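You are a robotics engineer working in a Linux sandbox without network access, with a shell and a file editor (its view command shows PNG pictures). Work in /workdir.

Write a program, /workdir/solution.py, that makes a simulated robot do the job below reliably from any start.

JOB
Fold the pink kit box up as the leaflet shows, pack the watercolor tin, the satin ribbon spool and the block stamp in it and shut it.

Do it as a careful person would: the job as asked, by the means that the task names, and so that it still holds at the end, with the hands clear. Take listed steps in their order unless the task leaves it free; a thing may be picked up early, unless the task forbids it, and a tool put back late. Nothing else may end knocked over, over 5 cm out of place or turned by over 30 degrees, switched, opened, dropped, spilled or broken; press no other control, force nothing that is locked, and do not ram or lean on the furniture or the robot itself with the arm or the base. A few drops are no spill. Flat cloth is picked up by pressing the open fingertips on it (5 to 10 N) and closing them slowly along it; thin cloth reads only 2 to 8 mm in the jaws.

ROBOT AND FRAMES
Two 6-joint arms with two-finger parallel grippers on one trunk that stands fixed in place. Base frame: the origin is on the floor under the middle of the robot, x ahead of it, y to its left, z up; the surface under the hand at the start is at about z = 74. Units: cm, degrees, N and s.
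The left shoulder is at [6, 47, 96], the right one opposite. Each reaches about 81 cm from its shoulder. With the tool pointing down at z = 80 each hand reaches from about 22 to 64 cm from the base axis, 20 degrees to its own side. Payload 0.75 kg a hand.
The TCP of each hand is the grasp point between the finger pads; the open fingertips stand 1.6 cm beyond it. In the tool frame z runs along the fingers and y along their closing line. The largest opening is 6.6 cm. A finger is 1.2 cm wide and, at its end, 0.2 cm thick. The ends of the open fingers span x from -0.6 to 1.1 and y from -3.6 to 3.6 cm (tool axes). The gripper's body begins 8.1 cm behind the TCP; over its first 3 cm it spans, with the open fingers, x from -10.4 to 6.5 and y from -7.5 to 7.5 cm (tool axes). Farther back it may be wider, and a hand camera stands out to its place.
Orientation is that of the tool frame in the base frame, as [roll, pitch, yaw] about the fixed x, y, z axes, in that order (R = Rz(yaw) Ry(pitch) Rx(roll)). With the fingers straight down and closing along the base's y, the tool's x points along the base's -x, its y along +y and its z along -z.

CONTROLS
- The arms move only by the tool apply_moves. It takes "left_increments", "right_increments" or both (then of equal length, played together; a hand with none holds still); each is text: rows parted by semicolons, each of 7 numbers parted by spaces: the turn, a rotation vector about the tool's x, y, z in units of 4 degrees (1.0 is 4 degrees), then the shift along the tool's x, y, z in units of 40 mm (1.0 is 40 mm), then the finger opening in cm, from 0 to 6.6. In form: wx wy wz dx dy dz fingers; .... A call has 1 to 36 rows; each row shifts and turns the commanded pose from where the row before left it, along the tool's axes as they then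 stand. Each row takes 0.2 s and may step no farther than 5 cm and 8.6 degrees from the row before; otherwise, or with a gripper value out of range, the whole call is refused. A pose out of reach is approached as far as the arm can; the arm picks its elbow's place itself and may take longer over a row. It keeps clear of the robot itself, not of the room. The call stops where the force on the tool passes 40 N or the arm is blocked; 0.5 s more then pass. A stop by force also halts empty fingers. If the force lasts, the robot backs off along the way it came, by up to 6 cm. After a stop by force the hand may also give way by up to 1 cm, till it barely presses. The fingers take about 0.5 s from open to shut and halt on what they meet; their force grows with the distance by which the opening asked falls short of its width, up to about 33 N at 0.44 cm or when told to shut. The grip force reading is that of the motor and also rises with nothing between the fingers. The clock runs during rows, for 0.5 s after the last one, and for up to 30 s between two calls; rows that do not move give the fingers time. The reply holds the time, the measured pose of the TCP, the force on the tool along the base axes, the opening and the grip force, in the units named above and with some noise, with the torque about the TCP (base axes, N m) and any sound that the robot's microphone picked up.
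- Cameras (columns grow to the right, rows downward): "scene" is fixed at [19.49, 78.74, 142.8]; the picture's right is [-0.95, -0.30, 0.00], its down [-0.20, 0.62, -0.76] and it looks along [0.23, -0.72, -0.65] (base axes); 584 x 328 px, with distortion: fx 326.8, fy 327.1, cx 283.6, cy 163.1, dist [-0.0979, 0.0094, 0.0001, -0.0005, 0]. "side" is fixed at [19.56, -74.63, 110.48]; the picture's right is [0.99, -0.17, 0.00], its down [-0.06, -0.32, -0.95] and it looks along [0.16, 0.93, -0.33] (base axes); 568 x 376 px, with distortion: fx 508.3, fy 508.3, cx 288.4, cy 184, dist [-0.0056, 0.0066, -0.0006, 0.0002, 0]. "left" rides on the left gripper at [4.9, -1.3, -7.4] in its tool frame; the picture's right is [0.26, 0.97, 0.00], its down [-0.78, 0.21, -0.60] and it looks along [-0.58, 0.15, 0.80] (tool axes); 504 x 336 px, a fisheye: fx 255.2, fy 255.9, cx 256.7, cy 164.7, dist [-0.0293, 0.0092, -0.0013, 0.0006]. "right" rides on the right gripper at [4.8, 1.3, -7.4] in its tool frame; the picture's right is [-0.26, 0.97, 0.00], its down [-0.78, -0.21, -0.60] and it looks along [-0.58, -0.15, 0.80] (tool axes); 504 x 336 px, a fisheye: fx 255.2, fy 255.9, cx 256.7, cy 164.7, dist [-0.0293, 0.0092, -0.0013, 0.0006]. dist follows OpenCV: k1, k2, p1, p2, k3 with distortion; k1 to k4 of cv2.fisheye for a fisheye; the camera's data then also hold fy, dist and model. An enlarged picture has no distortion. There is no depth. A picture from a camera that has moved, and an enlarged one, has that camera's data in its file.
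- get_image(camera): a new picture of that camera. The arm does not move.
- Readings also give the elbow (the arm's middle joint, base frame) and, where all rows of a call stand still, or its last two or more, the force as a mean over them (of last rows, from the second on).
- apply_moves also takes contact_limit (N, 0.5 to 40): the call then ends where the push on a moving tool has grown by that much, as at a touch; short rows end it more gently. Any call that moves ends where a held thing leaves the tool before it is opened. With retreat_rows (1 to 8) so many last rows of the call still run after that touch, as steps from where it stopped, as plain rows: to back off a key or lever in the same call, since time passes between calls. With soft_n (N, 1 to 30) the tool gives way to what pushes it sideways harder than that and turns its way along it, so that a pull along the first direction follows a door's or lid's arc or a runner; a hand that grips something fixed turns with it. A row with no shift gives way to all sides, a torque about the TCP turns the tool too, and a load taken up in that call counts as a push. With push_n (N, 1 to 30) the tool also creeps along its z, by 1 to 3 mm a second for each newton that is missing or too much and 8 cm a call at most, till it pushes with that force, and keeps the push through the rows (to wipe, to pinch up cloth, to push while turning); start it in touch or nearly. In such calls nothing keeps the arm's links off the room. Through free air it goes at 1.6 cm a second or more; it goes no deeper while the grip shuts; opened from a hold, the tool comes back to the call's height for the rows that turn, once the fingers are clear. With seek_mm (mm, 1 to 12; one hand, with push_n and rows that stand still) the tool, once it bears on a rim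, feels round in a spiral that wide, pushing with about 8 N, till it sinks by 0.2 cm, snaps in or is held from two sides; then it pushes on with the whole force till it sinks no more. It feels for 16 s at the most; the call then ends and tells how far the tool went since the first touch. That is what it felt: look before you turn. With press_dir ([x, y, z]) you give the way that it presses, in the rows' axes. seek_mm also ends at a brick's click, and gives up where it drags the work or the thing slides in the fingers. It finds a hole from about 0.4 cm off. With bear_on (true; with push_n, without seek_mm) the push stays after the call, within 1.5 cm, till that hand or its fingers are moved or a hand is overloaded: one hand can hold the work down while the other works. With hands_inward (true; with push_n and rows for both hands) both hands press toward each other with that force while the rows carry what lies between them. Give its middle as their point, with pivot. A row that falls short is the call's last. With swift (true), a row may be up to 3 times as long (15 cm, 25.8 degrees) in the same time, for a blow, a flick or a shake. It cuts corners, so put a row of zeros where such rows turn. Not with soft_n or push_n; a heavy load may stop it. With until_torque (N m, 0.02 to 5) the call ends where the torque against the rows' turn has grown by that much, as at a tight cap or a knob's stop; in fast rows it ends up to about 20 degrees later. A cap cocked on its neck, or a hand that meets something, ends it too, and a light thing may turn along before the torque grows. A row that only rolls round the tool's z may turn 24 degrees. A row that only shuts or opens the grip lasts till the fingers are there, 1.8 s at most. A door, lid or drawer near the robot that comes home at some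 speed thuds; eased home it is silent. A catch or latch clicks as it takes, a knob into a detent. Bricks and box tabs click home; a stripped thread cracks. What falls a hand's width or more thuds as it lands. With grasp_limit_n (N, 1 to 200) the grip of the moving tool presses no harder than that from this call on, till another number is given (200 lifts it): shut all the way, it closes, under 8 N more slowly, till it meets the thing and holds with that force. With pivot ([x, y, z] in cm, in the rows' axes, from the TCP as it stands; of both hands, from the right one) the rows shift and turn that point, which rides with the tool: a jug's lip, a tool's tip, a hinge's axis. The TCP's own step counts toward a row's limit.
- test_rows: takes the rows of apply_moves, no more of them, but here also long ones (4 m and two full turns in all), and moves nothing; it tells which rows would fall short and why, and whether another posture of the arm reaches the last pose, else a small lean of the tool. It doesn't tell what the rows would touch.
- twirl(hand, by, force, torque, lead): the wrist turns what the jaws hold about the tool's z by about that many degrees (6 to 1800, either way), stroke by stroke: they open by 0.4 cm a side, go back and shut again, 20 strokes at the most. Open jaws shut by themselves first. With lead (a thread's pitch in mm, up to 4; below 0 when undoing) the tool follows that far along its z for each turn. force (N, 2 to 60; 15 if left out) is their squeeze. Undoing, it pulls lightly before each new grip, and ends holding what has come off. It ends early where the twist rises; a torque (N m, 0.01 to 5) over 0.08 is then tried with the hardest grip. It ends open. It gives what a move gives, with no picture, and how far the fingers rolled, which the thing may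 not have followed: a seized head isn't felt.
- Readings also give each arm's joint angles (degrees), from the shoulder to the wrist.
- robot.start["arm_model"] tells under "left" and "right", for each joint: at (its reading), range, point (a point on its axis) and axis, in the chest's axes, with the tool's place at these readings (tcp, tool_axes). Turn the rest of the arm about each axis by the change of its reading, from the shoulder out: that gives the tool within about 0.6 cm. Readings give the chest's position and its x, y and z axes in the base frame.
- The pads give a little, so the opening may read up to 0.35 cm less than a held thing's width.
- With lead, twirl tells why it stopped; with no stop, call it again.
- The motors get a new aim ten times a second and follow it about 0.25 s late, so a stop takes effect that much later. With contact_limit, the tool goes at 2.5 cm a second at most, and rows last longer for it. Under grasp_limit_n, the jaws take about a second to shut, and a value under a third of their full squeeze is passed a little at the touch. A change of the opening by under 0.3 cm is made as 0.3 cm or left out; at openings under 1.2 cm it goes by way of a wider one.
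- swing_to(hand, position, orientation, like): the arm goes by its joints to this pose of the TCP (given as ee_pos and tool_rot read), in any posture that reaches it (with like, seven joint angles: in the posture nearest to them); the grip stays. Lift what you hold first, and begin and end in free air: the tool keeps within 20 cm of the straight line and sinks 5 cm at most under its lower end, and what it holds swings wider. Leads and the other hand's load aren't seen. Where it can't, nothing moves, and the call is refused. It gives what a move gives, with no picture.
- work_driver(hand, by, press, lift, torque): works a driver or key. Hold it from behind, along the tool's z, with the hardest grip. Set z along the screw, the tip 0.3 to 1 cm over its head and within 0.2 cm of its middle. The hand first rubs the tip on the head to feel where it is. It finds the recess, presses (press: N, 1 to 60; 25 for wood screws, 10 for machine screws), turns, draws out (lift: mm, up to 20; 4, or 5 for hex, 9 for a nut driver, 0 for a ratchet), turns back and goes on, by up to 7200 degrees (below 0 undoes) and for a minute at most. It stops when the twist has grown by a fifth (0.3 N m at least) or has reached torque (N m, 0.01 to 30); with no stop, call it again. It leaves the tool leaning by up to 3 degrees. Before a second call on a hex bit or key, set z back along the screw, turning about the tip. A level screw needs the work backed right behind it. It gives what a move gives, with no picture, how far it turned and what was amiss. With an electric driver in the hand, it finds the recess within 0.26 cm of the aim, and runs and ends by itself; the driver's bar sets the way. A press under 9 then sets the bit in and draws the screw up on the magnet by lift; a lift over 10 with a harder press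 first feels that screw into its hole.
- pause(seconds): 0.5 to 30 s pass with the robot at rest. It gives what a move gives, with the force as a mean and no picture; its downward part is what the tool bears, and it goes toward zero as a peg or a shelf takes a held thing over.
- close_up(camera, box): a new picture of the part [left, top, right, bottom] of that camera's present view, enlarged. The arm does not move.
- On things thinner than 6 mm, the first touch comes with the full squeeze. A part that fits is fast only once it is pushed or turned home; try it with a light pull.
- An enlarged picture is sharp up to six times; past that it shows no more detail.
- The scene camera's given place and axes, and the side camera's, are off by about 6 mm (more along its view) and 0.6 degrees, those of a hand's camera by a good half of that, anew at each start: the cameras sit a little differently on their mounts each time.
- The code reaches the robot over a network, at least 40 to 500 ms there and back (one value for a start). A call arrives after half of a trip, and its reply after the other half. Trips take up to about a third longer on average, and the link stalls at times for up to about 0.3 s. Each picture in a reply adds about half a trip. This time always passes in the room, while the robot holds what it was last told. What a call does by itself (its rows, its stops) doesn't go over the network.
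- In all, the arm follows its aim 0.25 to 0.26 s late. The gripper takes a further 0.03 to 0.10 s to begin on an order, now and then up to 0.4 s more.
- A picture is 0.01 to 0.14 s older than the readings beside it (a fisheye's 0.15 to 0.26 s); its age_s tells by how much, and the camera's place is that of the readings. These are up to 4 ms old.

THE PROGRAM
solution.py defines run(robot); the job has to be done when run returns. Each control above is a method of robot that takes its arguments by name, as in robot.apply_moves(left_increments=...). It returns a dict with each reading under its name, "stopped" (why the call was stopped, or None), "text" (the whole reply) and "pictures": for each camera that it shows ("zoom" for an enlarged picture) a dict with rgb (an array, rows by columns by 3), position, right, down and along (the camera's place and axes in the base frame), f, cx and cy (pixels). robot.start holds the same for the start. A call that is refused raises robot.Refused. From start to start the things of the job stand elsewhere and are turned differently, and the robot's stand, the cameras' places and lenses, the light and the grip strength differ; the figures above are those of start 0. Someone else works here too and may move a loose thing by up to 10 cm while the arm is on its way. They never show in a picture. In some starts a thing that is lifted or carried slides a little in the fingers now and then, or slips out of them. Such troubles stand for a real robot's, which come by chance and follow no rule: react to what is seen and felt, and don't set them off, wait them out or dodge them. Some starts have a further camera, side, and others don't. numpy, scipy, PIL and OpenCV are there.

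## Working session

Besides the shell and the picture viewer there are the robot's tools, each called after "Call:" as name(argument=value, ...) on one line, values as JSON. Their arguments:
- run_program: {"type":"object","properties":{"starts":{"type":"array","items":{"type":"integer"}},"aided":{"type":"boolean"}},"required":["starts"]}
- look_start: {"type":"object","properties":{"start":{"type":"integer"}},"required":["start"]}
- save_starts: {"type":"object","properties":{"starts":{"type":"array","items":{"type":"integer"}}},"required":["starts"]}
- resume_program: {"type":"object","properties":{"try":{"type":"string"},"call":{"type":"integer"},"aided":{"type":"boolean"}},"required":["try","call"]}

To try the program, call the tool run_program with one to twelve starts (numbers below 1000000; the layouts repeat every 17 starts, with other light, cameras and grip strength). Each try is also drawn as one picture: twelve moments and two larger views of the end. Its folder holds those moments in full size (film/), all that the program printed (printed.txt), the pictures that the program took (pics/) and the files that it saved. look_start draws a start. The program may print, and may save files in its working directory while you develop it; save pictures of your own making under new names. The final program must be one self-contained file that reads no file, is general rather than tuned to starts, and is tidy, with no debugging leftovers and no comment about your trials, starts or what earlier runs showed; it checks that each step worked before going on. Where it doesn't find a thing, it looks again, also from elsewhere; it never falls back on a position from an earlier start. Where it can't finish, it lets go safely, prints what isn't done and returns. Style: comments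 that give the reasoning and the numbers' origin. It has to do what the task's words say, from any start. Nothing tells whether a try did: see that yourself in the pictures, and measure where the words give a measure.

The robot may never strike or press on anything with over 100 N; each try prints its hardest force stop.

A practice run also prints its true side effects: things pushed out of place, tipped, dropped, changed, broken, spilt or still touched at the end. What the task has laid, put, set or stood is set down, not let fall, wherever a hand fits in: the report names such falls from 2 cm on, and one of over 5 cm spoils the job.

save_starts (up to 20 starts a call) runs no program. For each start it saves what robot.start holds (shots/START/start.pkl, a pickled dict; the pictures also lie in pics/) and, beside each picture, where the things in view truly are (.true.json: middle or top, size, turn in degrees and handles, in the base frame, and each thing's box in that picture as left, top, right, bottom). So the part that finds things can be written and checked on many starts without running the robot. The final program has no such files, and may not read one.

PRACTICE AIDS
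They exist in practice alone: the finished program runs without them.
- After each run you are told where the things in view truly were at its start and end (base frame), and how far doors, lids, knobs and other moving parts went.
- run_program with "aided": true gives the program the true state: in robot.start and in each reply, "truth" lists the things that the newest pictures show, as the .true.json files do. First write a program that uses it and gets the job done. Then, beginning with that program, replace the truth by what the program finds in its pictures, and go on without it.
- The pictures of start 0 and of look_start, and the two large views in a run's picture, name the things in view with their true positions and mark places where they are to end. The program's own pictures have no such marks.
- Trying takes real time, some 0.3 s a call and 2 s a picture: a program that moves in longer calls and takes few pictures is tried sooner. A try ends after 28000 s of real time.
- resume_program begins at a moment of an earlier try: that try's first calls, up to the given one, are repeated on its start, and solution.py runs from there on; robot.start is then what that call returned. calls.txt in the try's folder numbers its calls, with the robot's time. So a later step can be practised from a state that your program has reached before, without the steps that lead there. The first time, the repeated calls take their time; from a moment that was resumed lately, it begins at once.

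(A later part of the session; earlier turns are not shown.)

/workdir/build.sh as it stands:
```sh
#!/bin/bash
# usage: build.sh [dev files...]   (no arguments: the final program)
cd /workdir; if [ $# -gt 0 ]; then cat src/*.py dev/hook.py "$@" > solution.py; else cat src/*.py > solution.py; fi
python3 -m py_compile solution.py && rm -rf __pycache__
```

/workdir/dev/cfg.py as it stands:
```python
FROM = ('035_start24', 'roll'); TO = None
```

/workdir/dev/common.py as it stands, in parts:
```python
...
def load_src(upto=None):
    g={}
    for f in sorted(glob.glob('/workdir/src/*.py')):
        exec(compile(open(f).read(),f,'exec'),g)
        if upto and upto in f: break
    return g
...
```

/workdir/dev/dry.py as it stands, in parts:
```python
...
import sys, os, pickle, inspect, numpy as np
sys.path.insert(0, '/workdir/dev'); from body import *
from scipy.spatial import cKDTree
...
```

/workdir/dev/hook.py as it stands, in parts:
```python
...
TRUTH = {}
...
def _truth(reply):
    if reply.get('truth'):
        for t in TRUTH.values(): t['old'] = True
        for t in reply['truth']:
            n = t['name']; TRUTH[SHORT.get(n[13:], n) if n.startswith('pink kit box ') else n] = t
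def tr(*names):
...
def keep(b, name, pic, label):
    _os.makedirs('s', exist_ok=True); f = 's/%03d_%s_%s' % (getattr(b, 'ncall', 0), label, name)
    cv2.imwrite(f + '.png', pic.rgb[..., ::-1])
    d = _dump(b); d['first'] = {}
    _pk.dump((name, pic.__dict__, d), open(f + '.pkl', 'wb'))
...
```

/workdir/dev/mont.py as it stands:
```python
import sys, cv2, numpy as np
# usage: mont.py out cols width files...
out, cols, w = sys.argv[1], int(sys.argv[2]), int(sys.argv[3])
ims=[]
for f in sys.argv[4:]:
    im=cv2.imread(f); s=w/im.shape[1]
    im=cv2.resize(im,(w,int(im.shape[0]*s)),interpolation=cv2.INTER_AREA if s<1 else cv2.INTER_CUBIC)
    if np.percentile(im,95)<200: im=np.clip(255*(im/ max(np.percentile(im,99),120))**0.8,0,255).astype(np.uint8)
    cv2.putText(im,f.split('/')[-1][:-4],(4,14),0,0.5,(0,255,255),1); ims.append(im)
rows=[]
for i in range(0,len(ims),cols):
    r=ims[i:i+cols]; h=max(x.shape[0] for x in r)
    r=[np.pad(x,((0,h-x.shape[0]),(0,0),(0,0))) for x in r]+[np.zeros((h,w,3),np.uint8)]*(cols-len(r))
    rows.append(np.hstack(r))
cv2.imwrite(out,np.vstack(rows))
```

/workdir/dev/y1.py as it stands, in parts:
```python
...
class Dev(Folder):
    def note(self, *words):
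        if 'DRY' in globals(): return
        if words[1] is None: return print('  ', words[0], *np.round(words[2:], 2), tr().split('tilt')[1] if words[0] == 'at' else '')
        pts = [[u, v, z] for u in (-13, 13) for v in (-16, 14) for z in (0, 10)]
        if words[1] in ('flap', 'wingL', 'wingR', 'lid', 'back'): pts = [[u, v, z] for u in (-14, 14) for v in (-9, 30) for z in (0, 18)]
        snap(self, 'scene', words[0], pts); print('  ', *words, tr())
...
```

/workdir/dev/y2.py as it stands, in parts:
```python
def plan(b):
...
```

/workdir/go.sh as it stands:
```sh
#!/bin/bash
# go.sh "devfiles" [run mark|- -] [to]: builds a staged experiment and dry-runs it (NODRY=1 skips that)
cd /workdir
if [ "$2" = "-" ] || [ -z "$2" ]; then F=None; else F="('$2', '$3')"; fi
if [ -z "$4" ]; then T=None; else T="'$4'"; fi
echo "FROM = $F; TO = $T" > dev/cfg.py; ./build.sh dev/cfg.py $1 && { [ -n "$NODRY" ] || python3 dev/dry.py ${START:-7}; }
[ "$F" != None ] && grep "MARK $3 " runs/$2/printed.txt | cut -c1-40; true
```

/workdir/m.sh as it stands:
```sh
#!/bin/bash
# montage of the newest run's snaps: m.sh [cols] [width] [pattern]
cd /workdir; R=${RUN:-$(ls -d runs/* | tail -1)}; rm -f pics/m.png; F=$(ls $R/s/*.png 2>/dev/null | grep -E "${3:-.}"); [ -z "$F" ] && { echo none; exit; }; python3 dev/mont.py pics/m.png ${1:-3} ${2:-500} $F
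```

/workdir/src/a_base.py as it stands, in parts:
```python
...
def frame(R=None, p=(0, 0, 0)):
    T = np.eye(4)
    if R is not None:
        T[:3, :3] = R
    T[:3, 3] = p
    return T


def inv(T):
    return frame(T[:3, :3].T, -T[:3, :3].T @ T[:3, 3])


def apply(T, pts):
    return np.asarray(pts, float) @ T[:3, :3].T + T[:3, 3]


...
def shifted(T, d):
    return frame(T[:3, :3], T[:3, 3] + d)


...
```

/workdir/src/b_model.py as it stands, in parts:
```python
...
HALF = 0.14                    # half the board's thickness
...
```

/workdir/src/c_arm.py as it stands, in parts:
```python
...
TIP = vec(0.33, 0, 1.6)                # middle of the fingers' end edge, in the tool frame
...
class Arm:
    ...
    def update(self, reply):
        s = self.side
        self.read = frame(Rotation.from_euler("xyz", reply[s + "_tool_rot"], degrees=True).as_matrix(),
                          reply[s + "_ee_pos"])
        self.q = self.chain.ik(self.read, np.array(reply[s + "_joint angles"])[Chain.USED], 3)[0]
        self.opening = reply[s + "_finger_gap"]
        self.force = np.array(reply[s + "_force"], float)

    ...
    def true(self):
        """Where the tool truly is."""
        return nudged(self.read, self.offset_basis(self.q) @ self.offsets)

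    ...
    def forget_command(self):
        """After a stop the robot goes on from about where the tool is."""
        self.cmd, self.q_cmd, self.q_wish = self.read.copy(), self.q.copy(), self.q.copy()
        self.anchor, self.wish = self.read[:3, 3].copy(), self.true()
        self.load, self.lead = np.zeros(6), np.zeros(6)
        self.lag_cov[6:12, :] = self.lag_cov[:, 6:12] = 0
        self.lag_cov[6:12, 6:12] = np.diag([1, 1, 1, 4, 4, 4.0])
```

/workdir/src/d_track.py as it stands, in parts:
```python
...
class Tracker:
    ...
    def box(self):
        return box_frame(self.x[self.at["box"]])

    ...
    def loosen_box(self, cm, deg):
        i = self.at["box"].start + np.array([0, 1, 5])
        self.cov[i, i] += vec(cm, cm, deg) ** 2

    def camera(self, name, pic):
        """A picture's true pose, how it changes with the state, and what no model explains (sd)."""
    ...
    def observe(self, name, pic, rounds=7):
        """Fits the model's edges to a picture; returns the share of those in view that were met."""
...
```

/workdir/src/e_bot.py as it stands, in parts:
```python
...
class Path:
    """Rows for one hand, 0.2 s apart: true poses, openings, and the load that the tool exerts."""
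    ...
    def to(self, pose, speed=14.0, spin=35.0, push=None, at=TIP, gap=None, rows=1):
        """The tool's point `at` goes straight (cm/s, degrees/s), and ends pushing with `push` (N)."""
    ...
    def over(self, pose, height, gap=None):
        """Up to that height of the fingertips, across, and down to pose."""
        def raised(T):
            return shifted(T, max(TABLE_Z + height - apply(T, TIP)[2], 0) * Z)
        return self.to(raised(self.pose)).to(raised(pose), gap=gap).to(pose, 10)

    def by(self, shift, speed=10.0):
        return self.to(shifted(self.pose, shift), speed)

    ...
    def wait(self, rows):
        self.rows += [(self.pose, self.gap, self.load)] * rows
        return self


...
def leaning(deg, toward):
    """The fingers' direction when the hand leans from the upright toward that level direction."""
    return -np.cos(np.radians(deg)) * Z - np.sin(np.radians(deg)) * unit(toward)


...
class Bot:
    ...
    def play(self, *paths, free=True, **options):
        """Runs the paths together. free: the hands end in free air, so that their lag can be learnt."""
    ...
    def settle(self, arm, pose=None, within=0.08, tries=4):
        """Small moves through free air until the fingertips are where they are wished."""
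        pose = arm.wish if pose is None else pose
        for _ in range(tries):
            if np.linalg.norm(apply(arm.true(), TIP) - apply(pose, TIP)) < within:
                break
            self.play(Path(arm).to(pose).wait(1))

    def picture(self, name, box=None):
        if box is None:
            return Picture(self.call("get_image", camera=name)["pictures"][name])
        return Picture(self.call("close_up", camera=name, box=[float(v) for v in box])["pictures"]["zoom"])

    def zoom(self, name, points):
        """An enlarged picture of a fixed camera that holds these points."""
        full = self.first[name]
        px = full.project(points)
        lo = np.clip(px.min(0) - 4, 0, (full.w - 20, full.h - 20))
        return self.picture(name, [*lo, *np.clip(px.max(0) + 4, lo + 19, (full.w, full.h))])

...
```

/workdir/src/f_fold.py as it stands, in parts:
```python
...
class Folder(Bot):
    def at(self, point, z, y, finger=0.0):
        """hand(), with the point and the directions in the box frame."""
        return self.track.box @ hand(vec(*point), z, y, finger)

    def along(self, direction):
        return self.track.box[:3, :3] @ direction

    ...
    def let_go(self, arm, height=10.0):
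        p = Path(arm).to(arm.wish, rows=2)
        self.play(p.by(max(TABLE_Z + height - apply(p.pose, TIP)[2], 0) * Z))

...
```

View /workdir/pics/m.png

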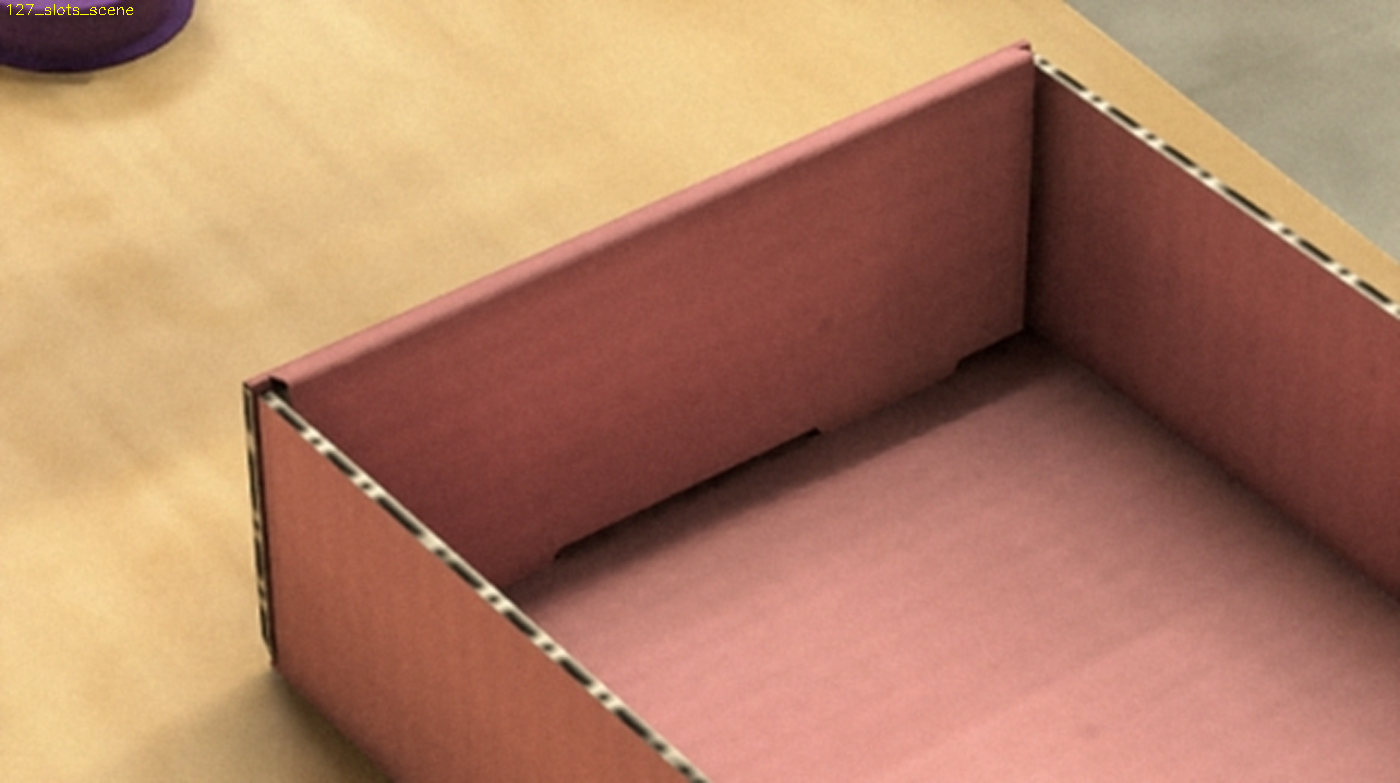

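```bash
cd /workdir && cat dev/common.py; ls runs/031_start24/s | head -50; ls runs/031_start24/pics | head -60 | tr '\n' ' '
```

```text
import sys, json, pickle, glob, os
sys.path.insert(0,'/workdir')
def load_src(upto=None):
    g={}
    for f in sorted(glob.glob('/workdir/src/*.py')):
        exec(compile(open(f).read(),f,'exec'),g)
        if upto and upto in f: break
    return g
import cv2, numpy as np
def load_pic(path,Picture):
    path=path[:-4] if path.endswith('.png') else path
    d=json.load(open(path+'.json')); d['rgb']=cv2.imread(path+'.png')[...,::-1].copy()
    return Picture(d)
def truth_of(s):
    T={}
    for c in ['scene','left','right','side']:
        f=f'/workdir/shots/{s}/pics/000_{c}.true.json'
        if os.path.exists(f):
            for t in json.load(open(f))['things']: T[t['name']]=t
    return T
def start_of(s): return pickle.load(open(f'/workdir/shots/{s}/start.pkl','rb'))
015_sync_scene.pkl
015_sync_scene.png
020_sync_scene.pkl
020_sync_scene.png
030_pinch_scene.pkl
030_pinch_scene.png
032_sync_scene.pkl
032_sync_scene.png
039_pinch_scene.pkl
039_pinch_scene.png
041_sync_scene.pkl
041_sync_scene.png
050_pinch_scene.pkl
050_pinch_scene.png
052_sync_scene.pkl
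052_sync_scene.png
056_sync_scene.pkl
056_sync_scene.png
062_over_scene.pkl
062_over_scene.png
064_sync_scene.pkl
064_sync_scene.png
068_over_scene.pkl
068_over_scene.png
073_sync_scene.pkl
073_sync_scene.png
078_sync_scene.pkl
078_sync_scene.png
082_ear_scene.pkl
082_ear_scene.png
084_sync_scene.pkl
084_sync_scene.png
088_ear_scene.pkl
088_ear_scene.png
090_sync_scene.pkl
090_sync_scene.png
094_raised_scene.pkl
094_raised_scene.png
096_sync_scene.pkl
096_sync_scene.png
105_squeezed_scene.pkl
105_squeezed_scene.png
107_sync_scene.pkl
107_sync_scene.png
000_left.json 000_left.png 000_right.json 000_right.png 000_scene.json 000_scene.png 000_side.json 000_side.png 002_left.json 002_left.png 003_right.json 003_right.png 006_left.json 006_left.png 007_right.json 007_right.png 009_left.json 009_left.png 010_right.json 010_right.png 013_left.json 013_left.png 014_right.json 014_right.png 019_zoom.json 019_zoom.png 020_left.json 020_left.png 021_right.json 021_right.png 025_zoom.json 025_zoom.png 026_left.json 026_left.png 027_right.json 027_right.png 031_left.json 031_left.png 037_zoom.json 037_zoom.png 039_zoom.json 039_zoom.png 040_left.json 040_left.png 043_left.json 043_left.png 048_zoom.json 048_zoom.png 050_zoom.json 050_zoom.png 051_left.json 051_left.png 056_right.json 056_right.png 062_zoom.json 062_zoom.png 064_zoom.json 064_zoom.png 065_right.json 065_right.png 
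```

```bash
cd /workdir && cat >> dev/common.py <<'E'
def load_all():
    g=load_src(); exec(compile(open('/workdir/dev/hook.py').read(),'hook','exec'),g); return g
def load_snap(g,path):
    name,pd,d=pickle.load(open(path,'rb'))
    g['TRUTH'].clear(); b=g['_load'](g['Folder'],d)
    return name,g['_make'](g['Picture'],pd),b
E
cat > /tmp/a.py <<'E'
import sys; sys.path.insert(0,'/workdir/dev'); from common import *
g=load_all(); globals().update({k:v for k,v in g.items() if not k.startswith('__')})
name,pic,b=load_snap(g,'runs/031_start24/s/020_sync_scene.pkl')
t=TRUTH['pink kit box']; b.track.loosen_box(0.5,1)
for i in range(3): print(b.track.observe(name,pic))
pic.pose=b.track.camera(name,pic)[0]
st=0.02
im,ok=pic.plan(b.track.box@frame(p=(0,0,HALF)),(-10,-22),(10,-4),st)
im=np.clip(im.astype(float)*1.2,0,255).astype(np.uint8).copy()
for v in np.arange(-22,-4,0.5):
    y=int((v+22)/st); cv2.line(im,(0,y),(20,y),(255,255,255),1); cv2.line(im,(470,y),(500,y),(255,255,255),1)
    if v%1==0: cv2.putText(im,str(int(v)),(22,y+4),0,0.4,(255,255,255))
cv2.imwrite('pics/t.png',im[...,::-1])
col=im[:,int((4.0+10)/st):int((5.5+10)/st)].mean((1,2)); col2=im[:,int((-5.5+10)/st):int((-4+10)/st)].mean((1,2))
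for v in np.arange(-8.2,-6.2,0.08): print('%.2f %d %d'%(v,col[int((v+22)/st)],col2[int((v+22)/st)]),end=' | ')
E
python3 /tmp/a.py
```

```text
(np.float64(0.9858657243816255), 283)
(np.float64(0.9858657243816255), 283)
(np.float64(0.9858657243816255), 283)
-8.20 200 159 | -8.12 198 157 | -8.04 196 156 | -7.96 193 156 | -7.88 191 159 | -7.80 191 164 | -7.72 192 170 | -7.64 193 178 | -7.56 195 185 | -7.48 195 190 | -7.40 189 188 | -7.32 177 178 | -7.24 161 164 | -7.16 148 151 | -7.08 144 145 | -7.00 151 151 | -6.92 169 165 | -6.84 189 183 | -6.76 204 199 | -6.68 210 207 | -6.60 209 209 | -6.52 206 208 | -6.44 203 206 | -6.36 201 205 | -6.28 199 203 | 
```

View /workdir/pics/t.png

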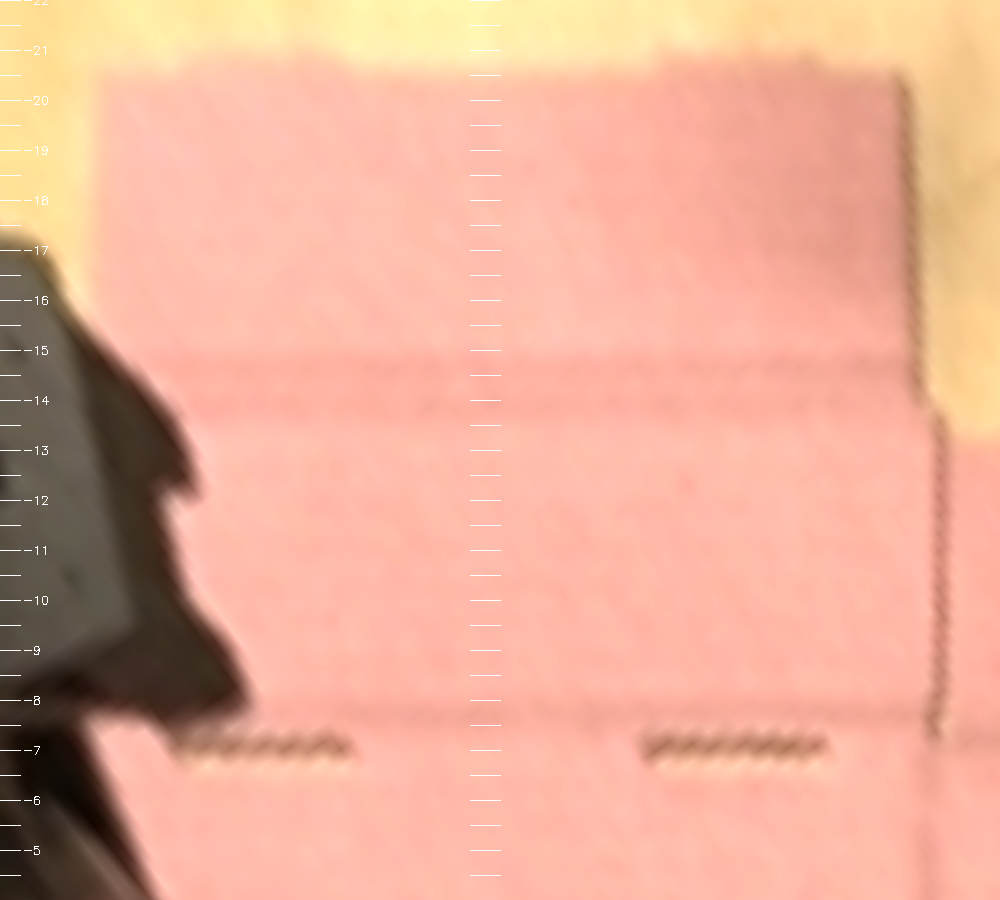

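```bash
cd /workdir
cat > dev/y2.py <<'E'
def plan(b):
    L, R = b.left, b.right
    def press():
        L.forget_command()
        T = b.at((0, -7.3, 0.9), -Z, Y)
        b.play(Path(R).over(shifted(T, 7 * Z), 9, gap=2.6).to(T, 5).wait(2)); b.settle(R)
        for g in (1.4, 1.1, 0.8, 0.0):
            r = b.play(Path(R).to(T, gap=g, rows=3).wait(3), free=False)
            b.note('at', None, g, R.opening, *apply(inv(b.track.box), apply(R.true(), TIP)))
        b.play(Path(R).to(T, gap=2.6, rows=3).by(9 * Z)); b.note('pressed', 'front')
        keep(b, 'scene', b.zoom('scene', apply(b.track.box, [[u, v, z] for u in (-8, 8) for v in (-8, -5) for z in (0, 6)])), 'slots')
    return [('roll', None), ('press', press)]
E
NODRY=1 ./go.sh "dev/y1.py dev/y2.py" 035_start24 roll
```

```text
MARK roll call 110 t=271.4 box [39.0, 5.
```

Call:
resume_program(try="035_start24", call=110, aided=true)

```text
start 24: the program ran to its end; ended at 292 s after 12 calls; force stops 0; side effects: none; picture: runs/037_start24/film.png
truly, at the start (base frame, cm): pink kit box middle [41.5, 5.9, 74.1], turned 18.0 degrees; watercolor tin middle [62.1, -23.8, 74.8], turned 171.0 degrees; pink kit box inside top [41.4, 6.0, 74.3], turned 18.0 degrees; satin ribbon spool middle [41.2, -23.2, 74.8], turned 92.0 degrees; block stamp middle [38.3, -32.3, 74.8], turned -90.0 degrees; pink kit box left side middle [30.2, 2.2, 74.1], turned to -0.0 degrees (shut 90.0, open 0.0); pink kit box left front ear middle [33.4, -7.6, 74.1], turned to -0.0 degrees (shut 90.0, open 0.0); pink kit box front wall middle [44.8, -4.4, 74.1], turned to -0.0 degrees (shut 90.0, open 0.0); pink kit box left back ear middle [27.1, 12.0, 74.1], turned to 0.0 degrees (shut 90.0, open 0.0);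 pink kit box wall top middle [45.9, -7.8, 74.1], turned to -0.0 degrees (shut 90.0, open 0.0); pink kit box back wall middle [38.1, 16.2, 74.1], turned to -0.0 degrees (shut 90.0, open 0.0); pink kit box inner wall middle [47.0, -11.0, 74.1], turned to -0.0 degrees (shut 90.0, open 0.0); pink kit box right side middle [52.7, 9.5, 74.1], turned to -0.0 degrees (shut 90.0, open 0.0); pink kit box right front ear middle [55.9, -0.3, 74.1], turned to -0.0 degrees (shut 90.0, open 0.0); pink kit box right back ear middle [49.5, 19.3, 74.1], turned to 0.0 degrees (shut 90.0, open 0.0); pink kit box left lid wing middle [24.8, 23.0, 74.1], turned to 0.0 degrees (shut 90.0, open 0.0)
truly, at the end (base frame, cm): pink kit box middle [39.0, 5.0, 74.2], turned 4.0 degrees; watercolor tin middle [62.1, -23.8, 74.8], turned 171.0 degrees; pink kit box inside top [39.0, 5.2, 74.3], turned 4.0 degrees; satin ribbon spool middle [41.2, -23.2, 74.8], turned 92.0 degrees; block stamp middle [38.3, -32.3, 74.8], turned -90.0 degrees; pink kit box back wall middle [38.4, 15.8, 74.2], turned to -0.0 degrees (shut 90.0, open 0.0); pink kit box wall top middle [39.5, -2.3, 80.6], turned to 69.6 degrees (shut 90.0, open 0.0); pink kit box inner wall middle [39.5, -1.9, 77.6], turned to 109.1 degrees (shut 90.0, open 0.0); pink kit box front wall middle [39.5, -2.7, 77.3], turned to 89.9 degrees (shut 90.0, open 0.0); pink kit box right front ear middle [45.2, -2.0, 77.3], turned to 89.6 degrees (shut 90.0, open 0.0); pink kit box left front ear middle [33.8, -2.7, 77.3], turned to 89.6 degrees (shut 90.0, open 0.0); pink kit box left side middle [30.4, 4.5, 77.3], turned to 90.1 degrees (shut 90.0, open 0.0); pink kit box left back ear middle [27.9, 13.8, 77.3], turned to -41.3 degrees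 (shut 90.0, open 0.0); pink kit box right side middle [47.7, 5.5, 77.3], turned to 90.1 degrees (shut 90.0, open 0.0); pink kit box right back ear middle [49.1, 15.1, 77.3], turned to -43.3 degrees (shut 90.0, open 0.0); pink kit box lid middle [37.7, 26.1, 74.1], turned to 0.0 degrees (shut 90.0, open 0.0)
truly, parts that move: pink kit box left side turns from 90 (shut) to 0 (open) degrees: -0 at the start, -0 to 90.1 on the way, 90.1 at the end; pink kit box left front ear turns from 90 (shut) to 0 (open) degrees: -0 at the start, -0 to 89.6 on the way, 89.6 at the end; pink kit box front wall turns from 90 (shut) to 0 (open) degrees: -0 at the start, -0 to 90 on the way, 89.9 at the end; pink kit box left back ear turns from 90 (shut) to 0 (open) degrees: 0 at the start, -41.4 to 0 on the way, -41.3 at the end; pink kit box wall top turns from 90 (shut) to 0 (open) degrees: -0 at the start, -0 to 70 on the way, 69.6 at the end; pink kit box back wall turns from 90 (shut) to 0 (open) degrees: -0 at the start, -0 to -0 on the way, -0 at the end; pink kit box inner wall turns from 90 (shut) to 0 (open) degrees: -0 at the start, -0 to 110.1 on the way, 109.1 at the end; pink kit box right side turns from 90 (shut) to 0 (open) degrees: -0 at the start, -0 to 90.1 on the way, 90.1 at the end
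   at 1.4 1.44 0.04 -7.24 0.87  0 sideL=90.1 frontearL=89.6 backearL=-41.4 sideR=90.1 frontearR=89.6 backearR=-43.3 front=89.9 rim=69.4 inner=109.2
   at 1.1 1.14 0.04 -7.24 0.91  0 sideL=90.1 frontearL=89.6 backearL=-41.4 sideR=90.1 frontearR=89.6 backearR=-43.3 front=89.9 rim=69.4 inner=109.0
   at 0.8 0.87 0.04 -7.24 0.95  0 sideL=90.1 frontearL=89.6 backearL=-41.4 sideR=90.1 frontearR=89.6 backearR=-43.3 front=90.0 rim=70.0 inner=110.1
   at 0.0 0.81 0.04 -7.24 0.98  0 sideL=90.1 frontearL=89.6 backearL=-41.4 sideR=90.1 frontearR=89.6 backearR=-43.3 front=90.0 rim=70.0 inner=110.1
   pressed front box [39.0, 5.0, 74.2] 4.0 tilt 0 sideL=90.1 frontearL=89.6 backearL=-41.3 sideR=90.1 frontearR=89.6 backearR=-43.3 front=89.9 rim=69.6 inner=109.1
MARK press call 122 t=291.1 box [39.0, 5.0, 74.2] 4.0 tilt 0 sideL=90.1 frontearL=89.6 backearL=-41.3 sideR=90.1 frontearR=89.6 backearR=-43.3 front=89.9 rim=69.6 inner=109.1
```

```bash
cd /workdir && grep -il -E "click|sound|thud|heard" runs/*/printed.txt; ls runs/035_start24; ./m.sh 1 1400 slots; python3 - <<'E'
import pickle
s=pickle.load(open('/workdir/shots/7/start.pkl','rb'))
print(s.keys()); print(s['text'][:200])
E
```

```text
calls.txt
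film
film.png
pics
printed.txt
s
solution.py
st_roll.pkl
dict_keys(['stopped', 'text', 'time_s', 'left_ee_pos', 'left_tool_rot', 'left_force', 'left_wrist_torque', 'left_finger_gap', 'left_grip_force', 'left_joint angles', 'left_elbow', 'right_ee_pos', 'right_tool_rot', 'right_force', 'right_wrist_torque', 'right_finger_gap', 'right_grip_force', 'right_joint angles', 'right_elbow', 'chest position', 'chest axes', 'pictures', 'arm_model'])
time_s: 0.0
left_ee_pos: [28.64, 2.95, 103.78]
left_tool_rot: [179.0, -0.5, 179.7]
left_force: [-0.4, 0.5, -1.2]
left_wrist_torque: [-0.05, -0.04, 0.0]
left_finger_gap: 6.6
left_grip_force: 0.1
left_j
```

View /workdir/pics/m.png

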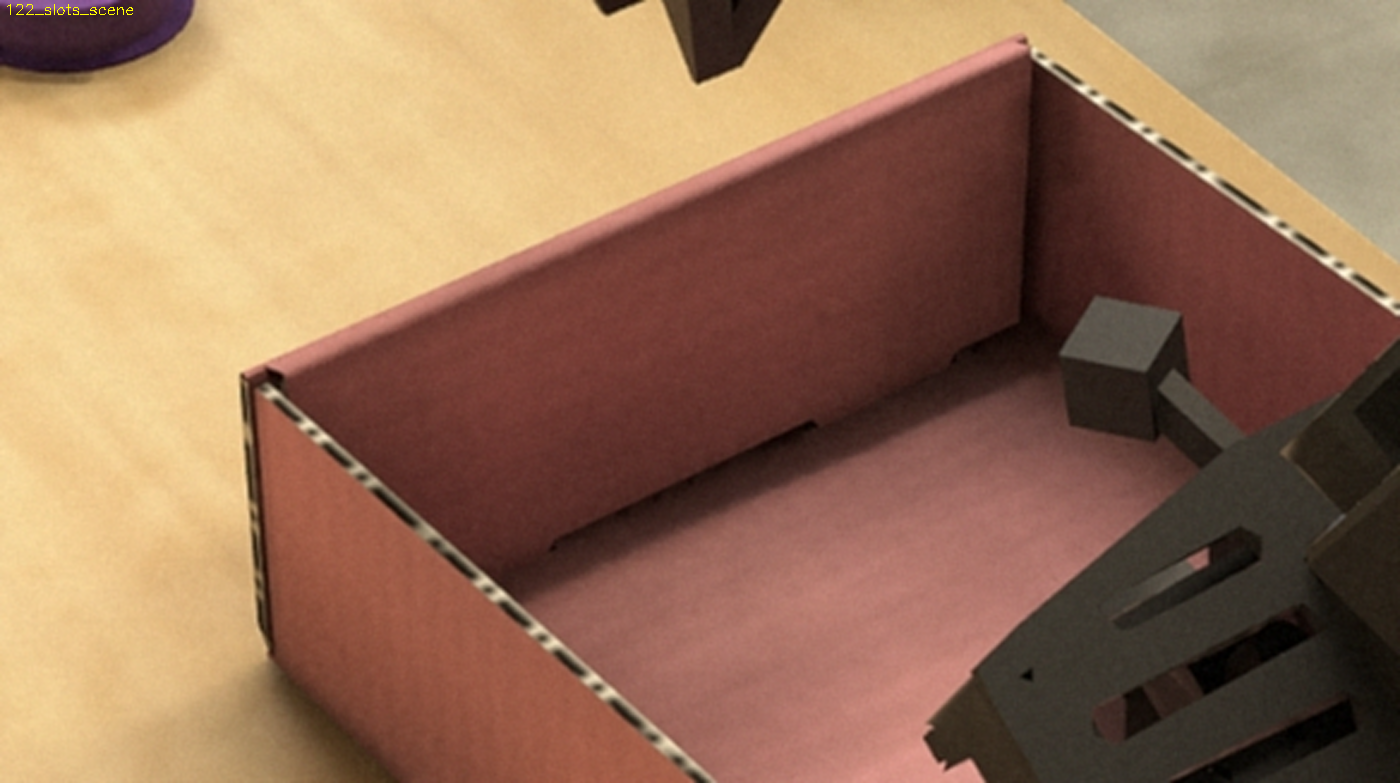

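```bash
cd /workdir && cat > dev/y2.py <<'E'
def plan(b):
    L, R = b.left, b.right
    def press():
        L.forget_command()
        TL = b.at((3, -6.3, 0.9), leaning(42, Y), X)
        b.play(Path(L).by(2 * Z).to(shifted(TL, b.along(1.0 * Y)), 6).wait(2), Path(R).by(b.along(-6 * Y))); b.settle(L)
        if 'DRY' not in globals(): keep(b, 'left', b.picture('left'), 'near')
        T = b.at((-3, -7.05, 6.7), leaning(35, -Y), Y)
        b.play(Path(R).to(shifted(T, 2 * Z), gap=0, rows=4).to(shifted(T, 0.3 * Z), 3).wait(2)); b.settle(R)
        b.play(Path(R).to(shifted(T, -0.25 * Z), 2, push=-16 * Z, rows=3).wait(2), free=False)
        b.note('at', None, 0, *apply(inv(b.track.box), apply(R.true(), TIP)))
        for d, f in ((0, 0), (0.2, 2), (0.3, 5), (0.3, 9), (0.3, 14)):
            b.play(Path(L).to(shifted(TL, b.along(-d * Y)), 2, push=b.along(-f * Y), rows=3).wait(2), free=False)
            b.note('at', None, f, *apply(inv(b.track.box), apply(L.true(), TIP)))
        if 'DRY' not in globals(): keep(b, 'left', b.picture('left'), 'near')
        b.play(Path(L).to(shifted(TL, b.along(1.0 * Y)), 2).wait(2)); b.note('at', None, 0)
        b.let_go(R); b.note('pressed', 'front')
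    return [('press', None), ('press2', press)]
E
./go.sh "dev/y1.py dev/y2.py" 037_start24 press
```

```text
  !! stages:1026/press:1092 box 0.1 sideR left row 22/30 q [ 41.  45.  89.  63.  33. -61.]
  !! stages:1026/press:1092 hands 2.0 row 26/30
  !! stages:1026/press:1095 hands 2.0 row 3/11
  !! stages:1026/press:1096 hands 1.9 row 2/5
  !! stages:1026/press:1099 box 0.4 sideR left row 2/5 q [ 43.  49.  82.  62.  33. -92.]
  !! stages:1026/press:1099 hands 1.1 row 2/5
  !! stages:1026/press:1099 box 0.4 sideR left row 0/5 q [ 43.  49.  82.  62.  33. -92.]
  !! stages:1026/press:1099 hands 0.9 row 2/5
  !! stages:1026/press:1099 box 0.5 sideR left row 0/5 q [ 43.  49.  81.  62.  34. -91.]
  !! stages:1026/press:1099 hands 0.9 row 2/5
  !! stages:1026/press:1099 box 0.5 sideR left row 0/5 q [ 43.  49.  81.  61.  34. -91.]
  !! stages:1026/press:1099 hands 0.9 row 0/5
  !! stages:1026/press:1099 box 0.5 sideR left row 0/5 q [ 43.  49.  81.  61.  34. -91.]
  !! stages:1026/press:1099 hands 0.9 row 0/5
  !! stages:1026/press:1102 box 0.4 sideR left row 0/6 q [ 43.  49.  82.  62.  33. -92.]
  !! stages:1026/press:1102 hands 1.1 row 0/6
  !! press:1103/let_go:810 hands 1.9 row 0/4
dry ok: 10 moves, 24 s
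MARK press call 122 t=291.1 box [39.0, 5
```

```bash
cd /workdir && sed -i 's/b.at((3, -6.3, 0.9), leaning(42, Y), X)/b.at((0, -6.3, 0.9), leaning(40, Y), X)/; s/b.at((-3, -7.05, 6.7), leaning(35, -Y), Y)/b.at((3, -7.05, 6.7), leaning(48, -Y), Y)/' dev/y2.py && ./go.sh "dev/y1.py dev/y2.py" 037_start24 press; cat dev/body.py
```

```text
  !! stages:1026/press:1092 hands 1.5 row 27/30
  !! stages:1026/press:1095 hands 2.2 row 0/12
  !! stages:1026/press:1095 box 0.9 inner right row 9/12 q [ 39.  41.  89.  67.  39. -14.]
  !! stages:1026/press:1096 box 0.5 inner right row 2/5 q [ 39.  41.  89.  68.  39. -15.]
  !! stages:1026/press:1096 hands 3.0 row 2/5
  !! stages:1026/press:1099 hands 2.1 row 2/5
  !! stages:1026/press:1099 hands 1.9 row 2/5
  !! stages:1026/press:1099 hands 1.8 row 2/5
  !! stages:1026/press:1099 hands 1.8 row 0/5
  !! stages:1026/press:1099 hands 1.8 row 0/5
  !! stages:1026/press:1102 hands 2.1 row 0/6
  !! press:1103/let_go:810 box 0.5 inner right row 0/4 q [ 39.  41.  89.  68.  39. -15.]
  !! press:1103/let_go:810 hands 2.2 row 3/4
dry ok: 10 moves, 24 s
MARK press call 122 t=291.1 box [39.0, 5
"""Point model of a hand and arm for offline clearance checks."""
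import numpy as np
def grid(lo, hi, step=1.0):
    ax = [np.linspace(a, b, max(2, int((b - a) / step) + 1)) for a, b in zip(lo, hi)]
    P = np.stack(np.meshgrid(*ax), -1).reshape(-1, 3)
    return P[((P == lo) | (P == hi)).any(1)]
BODY = np.vstack([grid((-3.3, -7.5, -11), (3.3, 7.5, -8.1)), grid((-10.4, -2.3, -12.5), (-3, 2.3, -8.1)), grid((3, -2.6, -9), (6.5, 2.6, -6.2)), grid((-3.2, -3.2, -23), (3.2, 3.2, -11), 1.5)])
def fingers(gap):
    out = []
    for s in (-1, 1):
        for d in np.linspace(0, 9.7, 12):
            e = min(d, 5.5)
            out += [(x, s * (gap / 2 + t), 1.6 - d) for x in (-0.15 - 0.36 * e, 0.33, 0.81 + 0.21 * e) for t in (0, 0.2 + 0.4 * e)]
    return np.array(out)
```

```bash
cd /workdir && sed -i 's/Path(R).by(b.along(-6 \* Y))/Path(R).by(b.along(-11 * Y))/; s/        L.forget_command()/        sync(b, False)/' dev/y2.py && ./go.sh "dev/y1.py dev/y2.py" 037_start24 press | cut -c1-70
```

```text
  !! stages:1026/press:1095 hands 2.7 row 6/12
  !! stages:1026/press:1095 box 0.9 inner right row 9/12 q [ 39.  41. 
  !! stages:1026/press:1096 box 0.5 inner right row 2/5 q [ 39.  41.  
  !! stages:1026/press:1096 hands 3.0 row 2/5
  !! stages:1026/press:1099 hands 2.1 row 2/5
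  !! stages:1026/press:1099 hands 1.9 row 2/5
  !! stages:1026/press:1099 hands 1.8 row 2/5
  !! stages:1026/press:1099 hands 1.8 row 0/5
  !! stages:1026/press:1099 hands 1.8 row 0/5
  !! stages:1026/press:1102 hands 2.1 row 0/6
  !! press:1103/let_go:810 box 0.5 inner right row 0/4 q [ 39.  41.  8
  !! press:1103/let_go:810 hands 2.2 row 3/4
dry ok: 10 moves, 24 s
MARK press call 122 t=291.1 box [39.0, 5
```

Call:
resume_program(try="037_start24", call=122, aided=true)

```text
start 24: the program ran to its end; ended at 323 s after 18 calls; force stops 0; side effects: none; picture: runs/038_start24/film.png
truly, at the start (base frame, cm): pink kit box middle [41.5, 5.9, 74.1], turned 18.0 degrees; watercolor tin middle [62.1, -23.8, 74.8], turned 171.0 degrees; pink kit box inside top [41.4, 6.0, 74.3], turned 18.0 degrees; satin ribbon spool middle [41.2, -23.2, 74.8], turned 92.0 degrees; block stamp middle [38.3, -32.3, 74.8], turned -90.0 degrees; pink kit box left side middle [30.2, 2.2, 74.1], turned to -0.0 degrees (shut 90.0, open 0.0); pink kit box left front ear middle [33.4, -7.6, 74.1], turned to -0.0 degrees (shut 90.0, open 0.0); pink kit box front wall middle [44.8, -4.4, 74.1], turned to -0.0 degrees (shut 90.0, open 0.0); pink kit box left back ear middle [27.1, 12.0, 74.1], turned to 0.0 degrees (shut 90.0, open 0.0); pink kit box wall top middle [45.9, -7.8, 74.1], turned to -0.0 degrees (shut 90.0, open 0.0); pink kit box back wall middle [38.1, 16.2, 74.1], turned to -0.0 degrees (shut 90.0, open 0.0); pink kit box inner wall middle [47.0, -11.0, 74.1], turned to -0.0 degrees (shut 90.0, open 0.0); pink kit box right side middle [52.7, 9.5, 74.1], turned to -0.0 degrees (shut 90.0, open 0.0); pink kit box right front ear middle [55.9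, -0.3, 74.1], turned to -0.0 degrees (shut 90.0, open 0.0); pink kit box right back ear middle [49.5, 19.3, 74.1], turned to 0.0 degrees (shut 90.0, open 0.0); pink kit box left lid wing middle [24.8, 23.0, 74.1], turned to 0.0 degrees (shut 90.0, open 0.0)
truly, at the end (base frame, cm): pink kit box middle [38.2, 3.6, 74.2], turned 18.0 degrees; watercolor tin middle [62.1, -23.8, 74.8], turned 171.0 degrees; pink kit box inside top [38.2, 3.8, 74.3], turned 18.0 degrees; satin ribbon spool middle [41.2, -23.2, 74.8], turned 92.0 degrees; block stamp middle [38.3, -32.3, 74.8], turned -90.0 degrees; pink kit box inner wall middle [40.3, -3.0, 77.6], turned to 109.2 degrees (shut 90.0, open 0.0); pink kit box front wall middle [40.6, -3.7, 77.3], turned to 89.9 degrees (shut 90.0, open 0.0); pink kit box wall top middle [40.5, -3.3, 80.6], turned to 69.4 degrees (shut 90.0, open 0.0); pink kit box left front ear middle [35.0, -5.1, 77.3], turned to 89.6 degrees (shut 90.0, open 0.0); pink kit box right side middle [46.5, 6.3, 77.3], turned to 90.1 degrees (shut 90.0, open 0.0); pink kit box left side middle [30.0, 1.0, 77.3], turned to 90.0 degrees (shut 90.0, open 0.0); pink kit box back wall middle [34.9, 14.0, 74.2], turned to 0.0 degrees (shut 90.0, open 0.0); pink kit box right back ear middle [45.5, 15.9, 77.3], turned to -43.2 degrees (shut 90.0, open 0.0); pink kit box left back ear middle [25.2, 9.5, 77.3], turned to -41.3 degrees (shut 90.0, open 0.0); pink kit box lid middle [31.8, 23.8, 74.1], turned to -0.0 degrees (shut 90.0, open 0.0); pink kit box right lid wing middle [41.8, 27.3, 74.2], turned to 0.0 degrees (shut 90.0, open 0.0)
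truly, parts that move: pink kit box left side turns from 90 (shut) to 0 (open) degrees: -0 at the start, -0 to 90.1 on the way, 90 at the end; pink kit box left front ear turns from 90 (shut) to 0 (open) degrees: -0 at the start, -0 to 90.1 on the way, 89.6 at the end; pink kit box front wall turns from 90 (shut) to 0 (open) degrees: -0 at the start, -0 to 90.4 on the way, 89.9 at the end; pink kit box left back ear turns from 90 (shut) to 0 (open) degrees: 0 at the start, -41.4 to 0 on the way, -41.3 at the end; pink kit box wall top turns from 90 (shut) to 0 (open) degrees: -0 at the start, -0 to 70 on the way, 69.4 at the end; pink kit box back wall turns from 90 (shut) to 0 (open) degrees: -0 at the start, -0 to -0 on the way, 0 at the end; pink kit box inner wall turns from 90 (shut) to 0 (open) degrees: -0 at the start, -0 to 110.1 on the way, 109.2 at the end; pink kit box right side turns from 90 (shut) to 0 (open) degrees: -0 at the start, -0 to 90.1 on the way, 90.1 at the end
   at 0.0 2.93 -7.07 6.44  0 sideL=90.1 frontearL=90.1 backearL=-41.3 sideR=90.1 frontearR=89.6? backearR=-43.3 front=90.4 rim=69.0 inner=109.6
   at 0.0 -0.12 -6.08 1.12  0 sideL=90.1 frontearL=90.1 backearL=-41.3 sideR=90.1 frontearR=89.6? backearR=-43.3 front=90.4 rim=69.0 inner=109.6
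   at 2.0 -0.15 -6.35 1.06  0 sideL=90.1 frontearL=90.1 backearL=-41.3 sideR=90.1 frontearR=89.6? backearR=-43.3 front=90.4 rim=68.7 inner=109.8
   at 5.0 -0.16 -6.36 1.03  0 sideL=90.1 frontearL=90.1 backearL=-41.3 sideR=90.1 frontearR=89.6? backearR=-43.3 front=90.4 rim=68.7 inner=109.8
   at 9.0 -0.12 -6.37 1.04  0 sideL=90.1 frontearL=90.1 backearL=-41.3 sideR=90.1 frontearR=89.6? backearR=-43.3 front=90.4 rim=68.7 inner=109.9
   at 14.0 -4.06 -9.03 1.4  0 sideL=90.0 frontearL=90.0 backearL=-41.3 sideR=90.1 frontearR=89.6? backearR=-43.3 front=90.4 rim=68.7 inner=110.0
   at 0  0 sideL=90.0 frontearL=90.0 backearL=-41.3 sideR=90.1 frontearR=89.6? backearR=-43.2 front=90.4 rim=68.9 inner=109.8
   pressed front box [38.2, 3.6, 74.2] 18.0 tilt 0 sideL=90.0 frontearL=89.6 backearL=-41.3 sideR=90.1 frontearR=89.6? backearR=-43.2 front=89.9 rim=69.4 inner=109.2
MARK press2 call 140 t=322.1 box [38.2, 3.6, 74.2] 18.0 tilt 0 sideL=90.0 frontearL=89.6 backearL=-41.3 sideR=90.1 frontearR=89.6? backearR=-43.2 front=89.9 rim=69.4 inner=109.2
```

```bash
cd /workdir && ./m.sh 2 800 near
```

```text
(no output)
```

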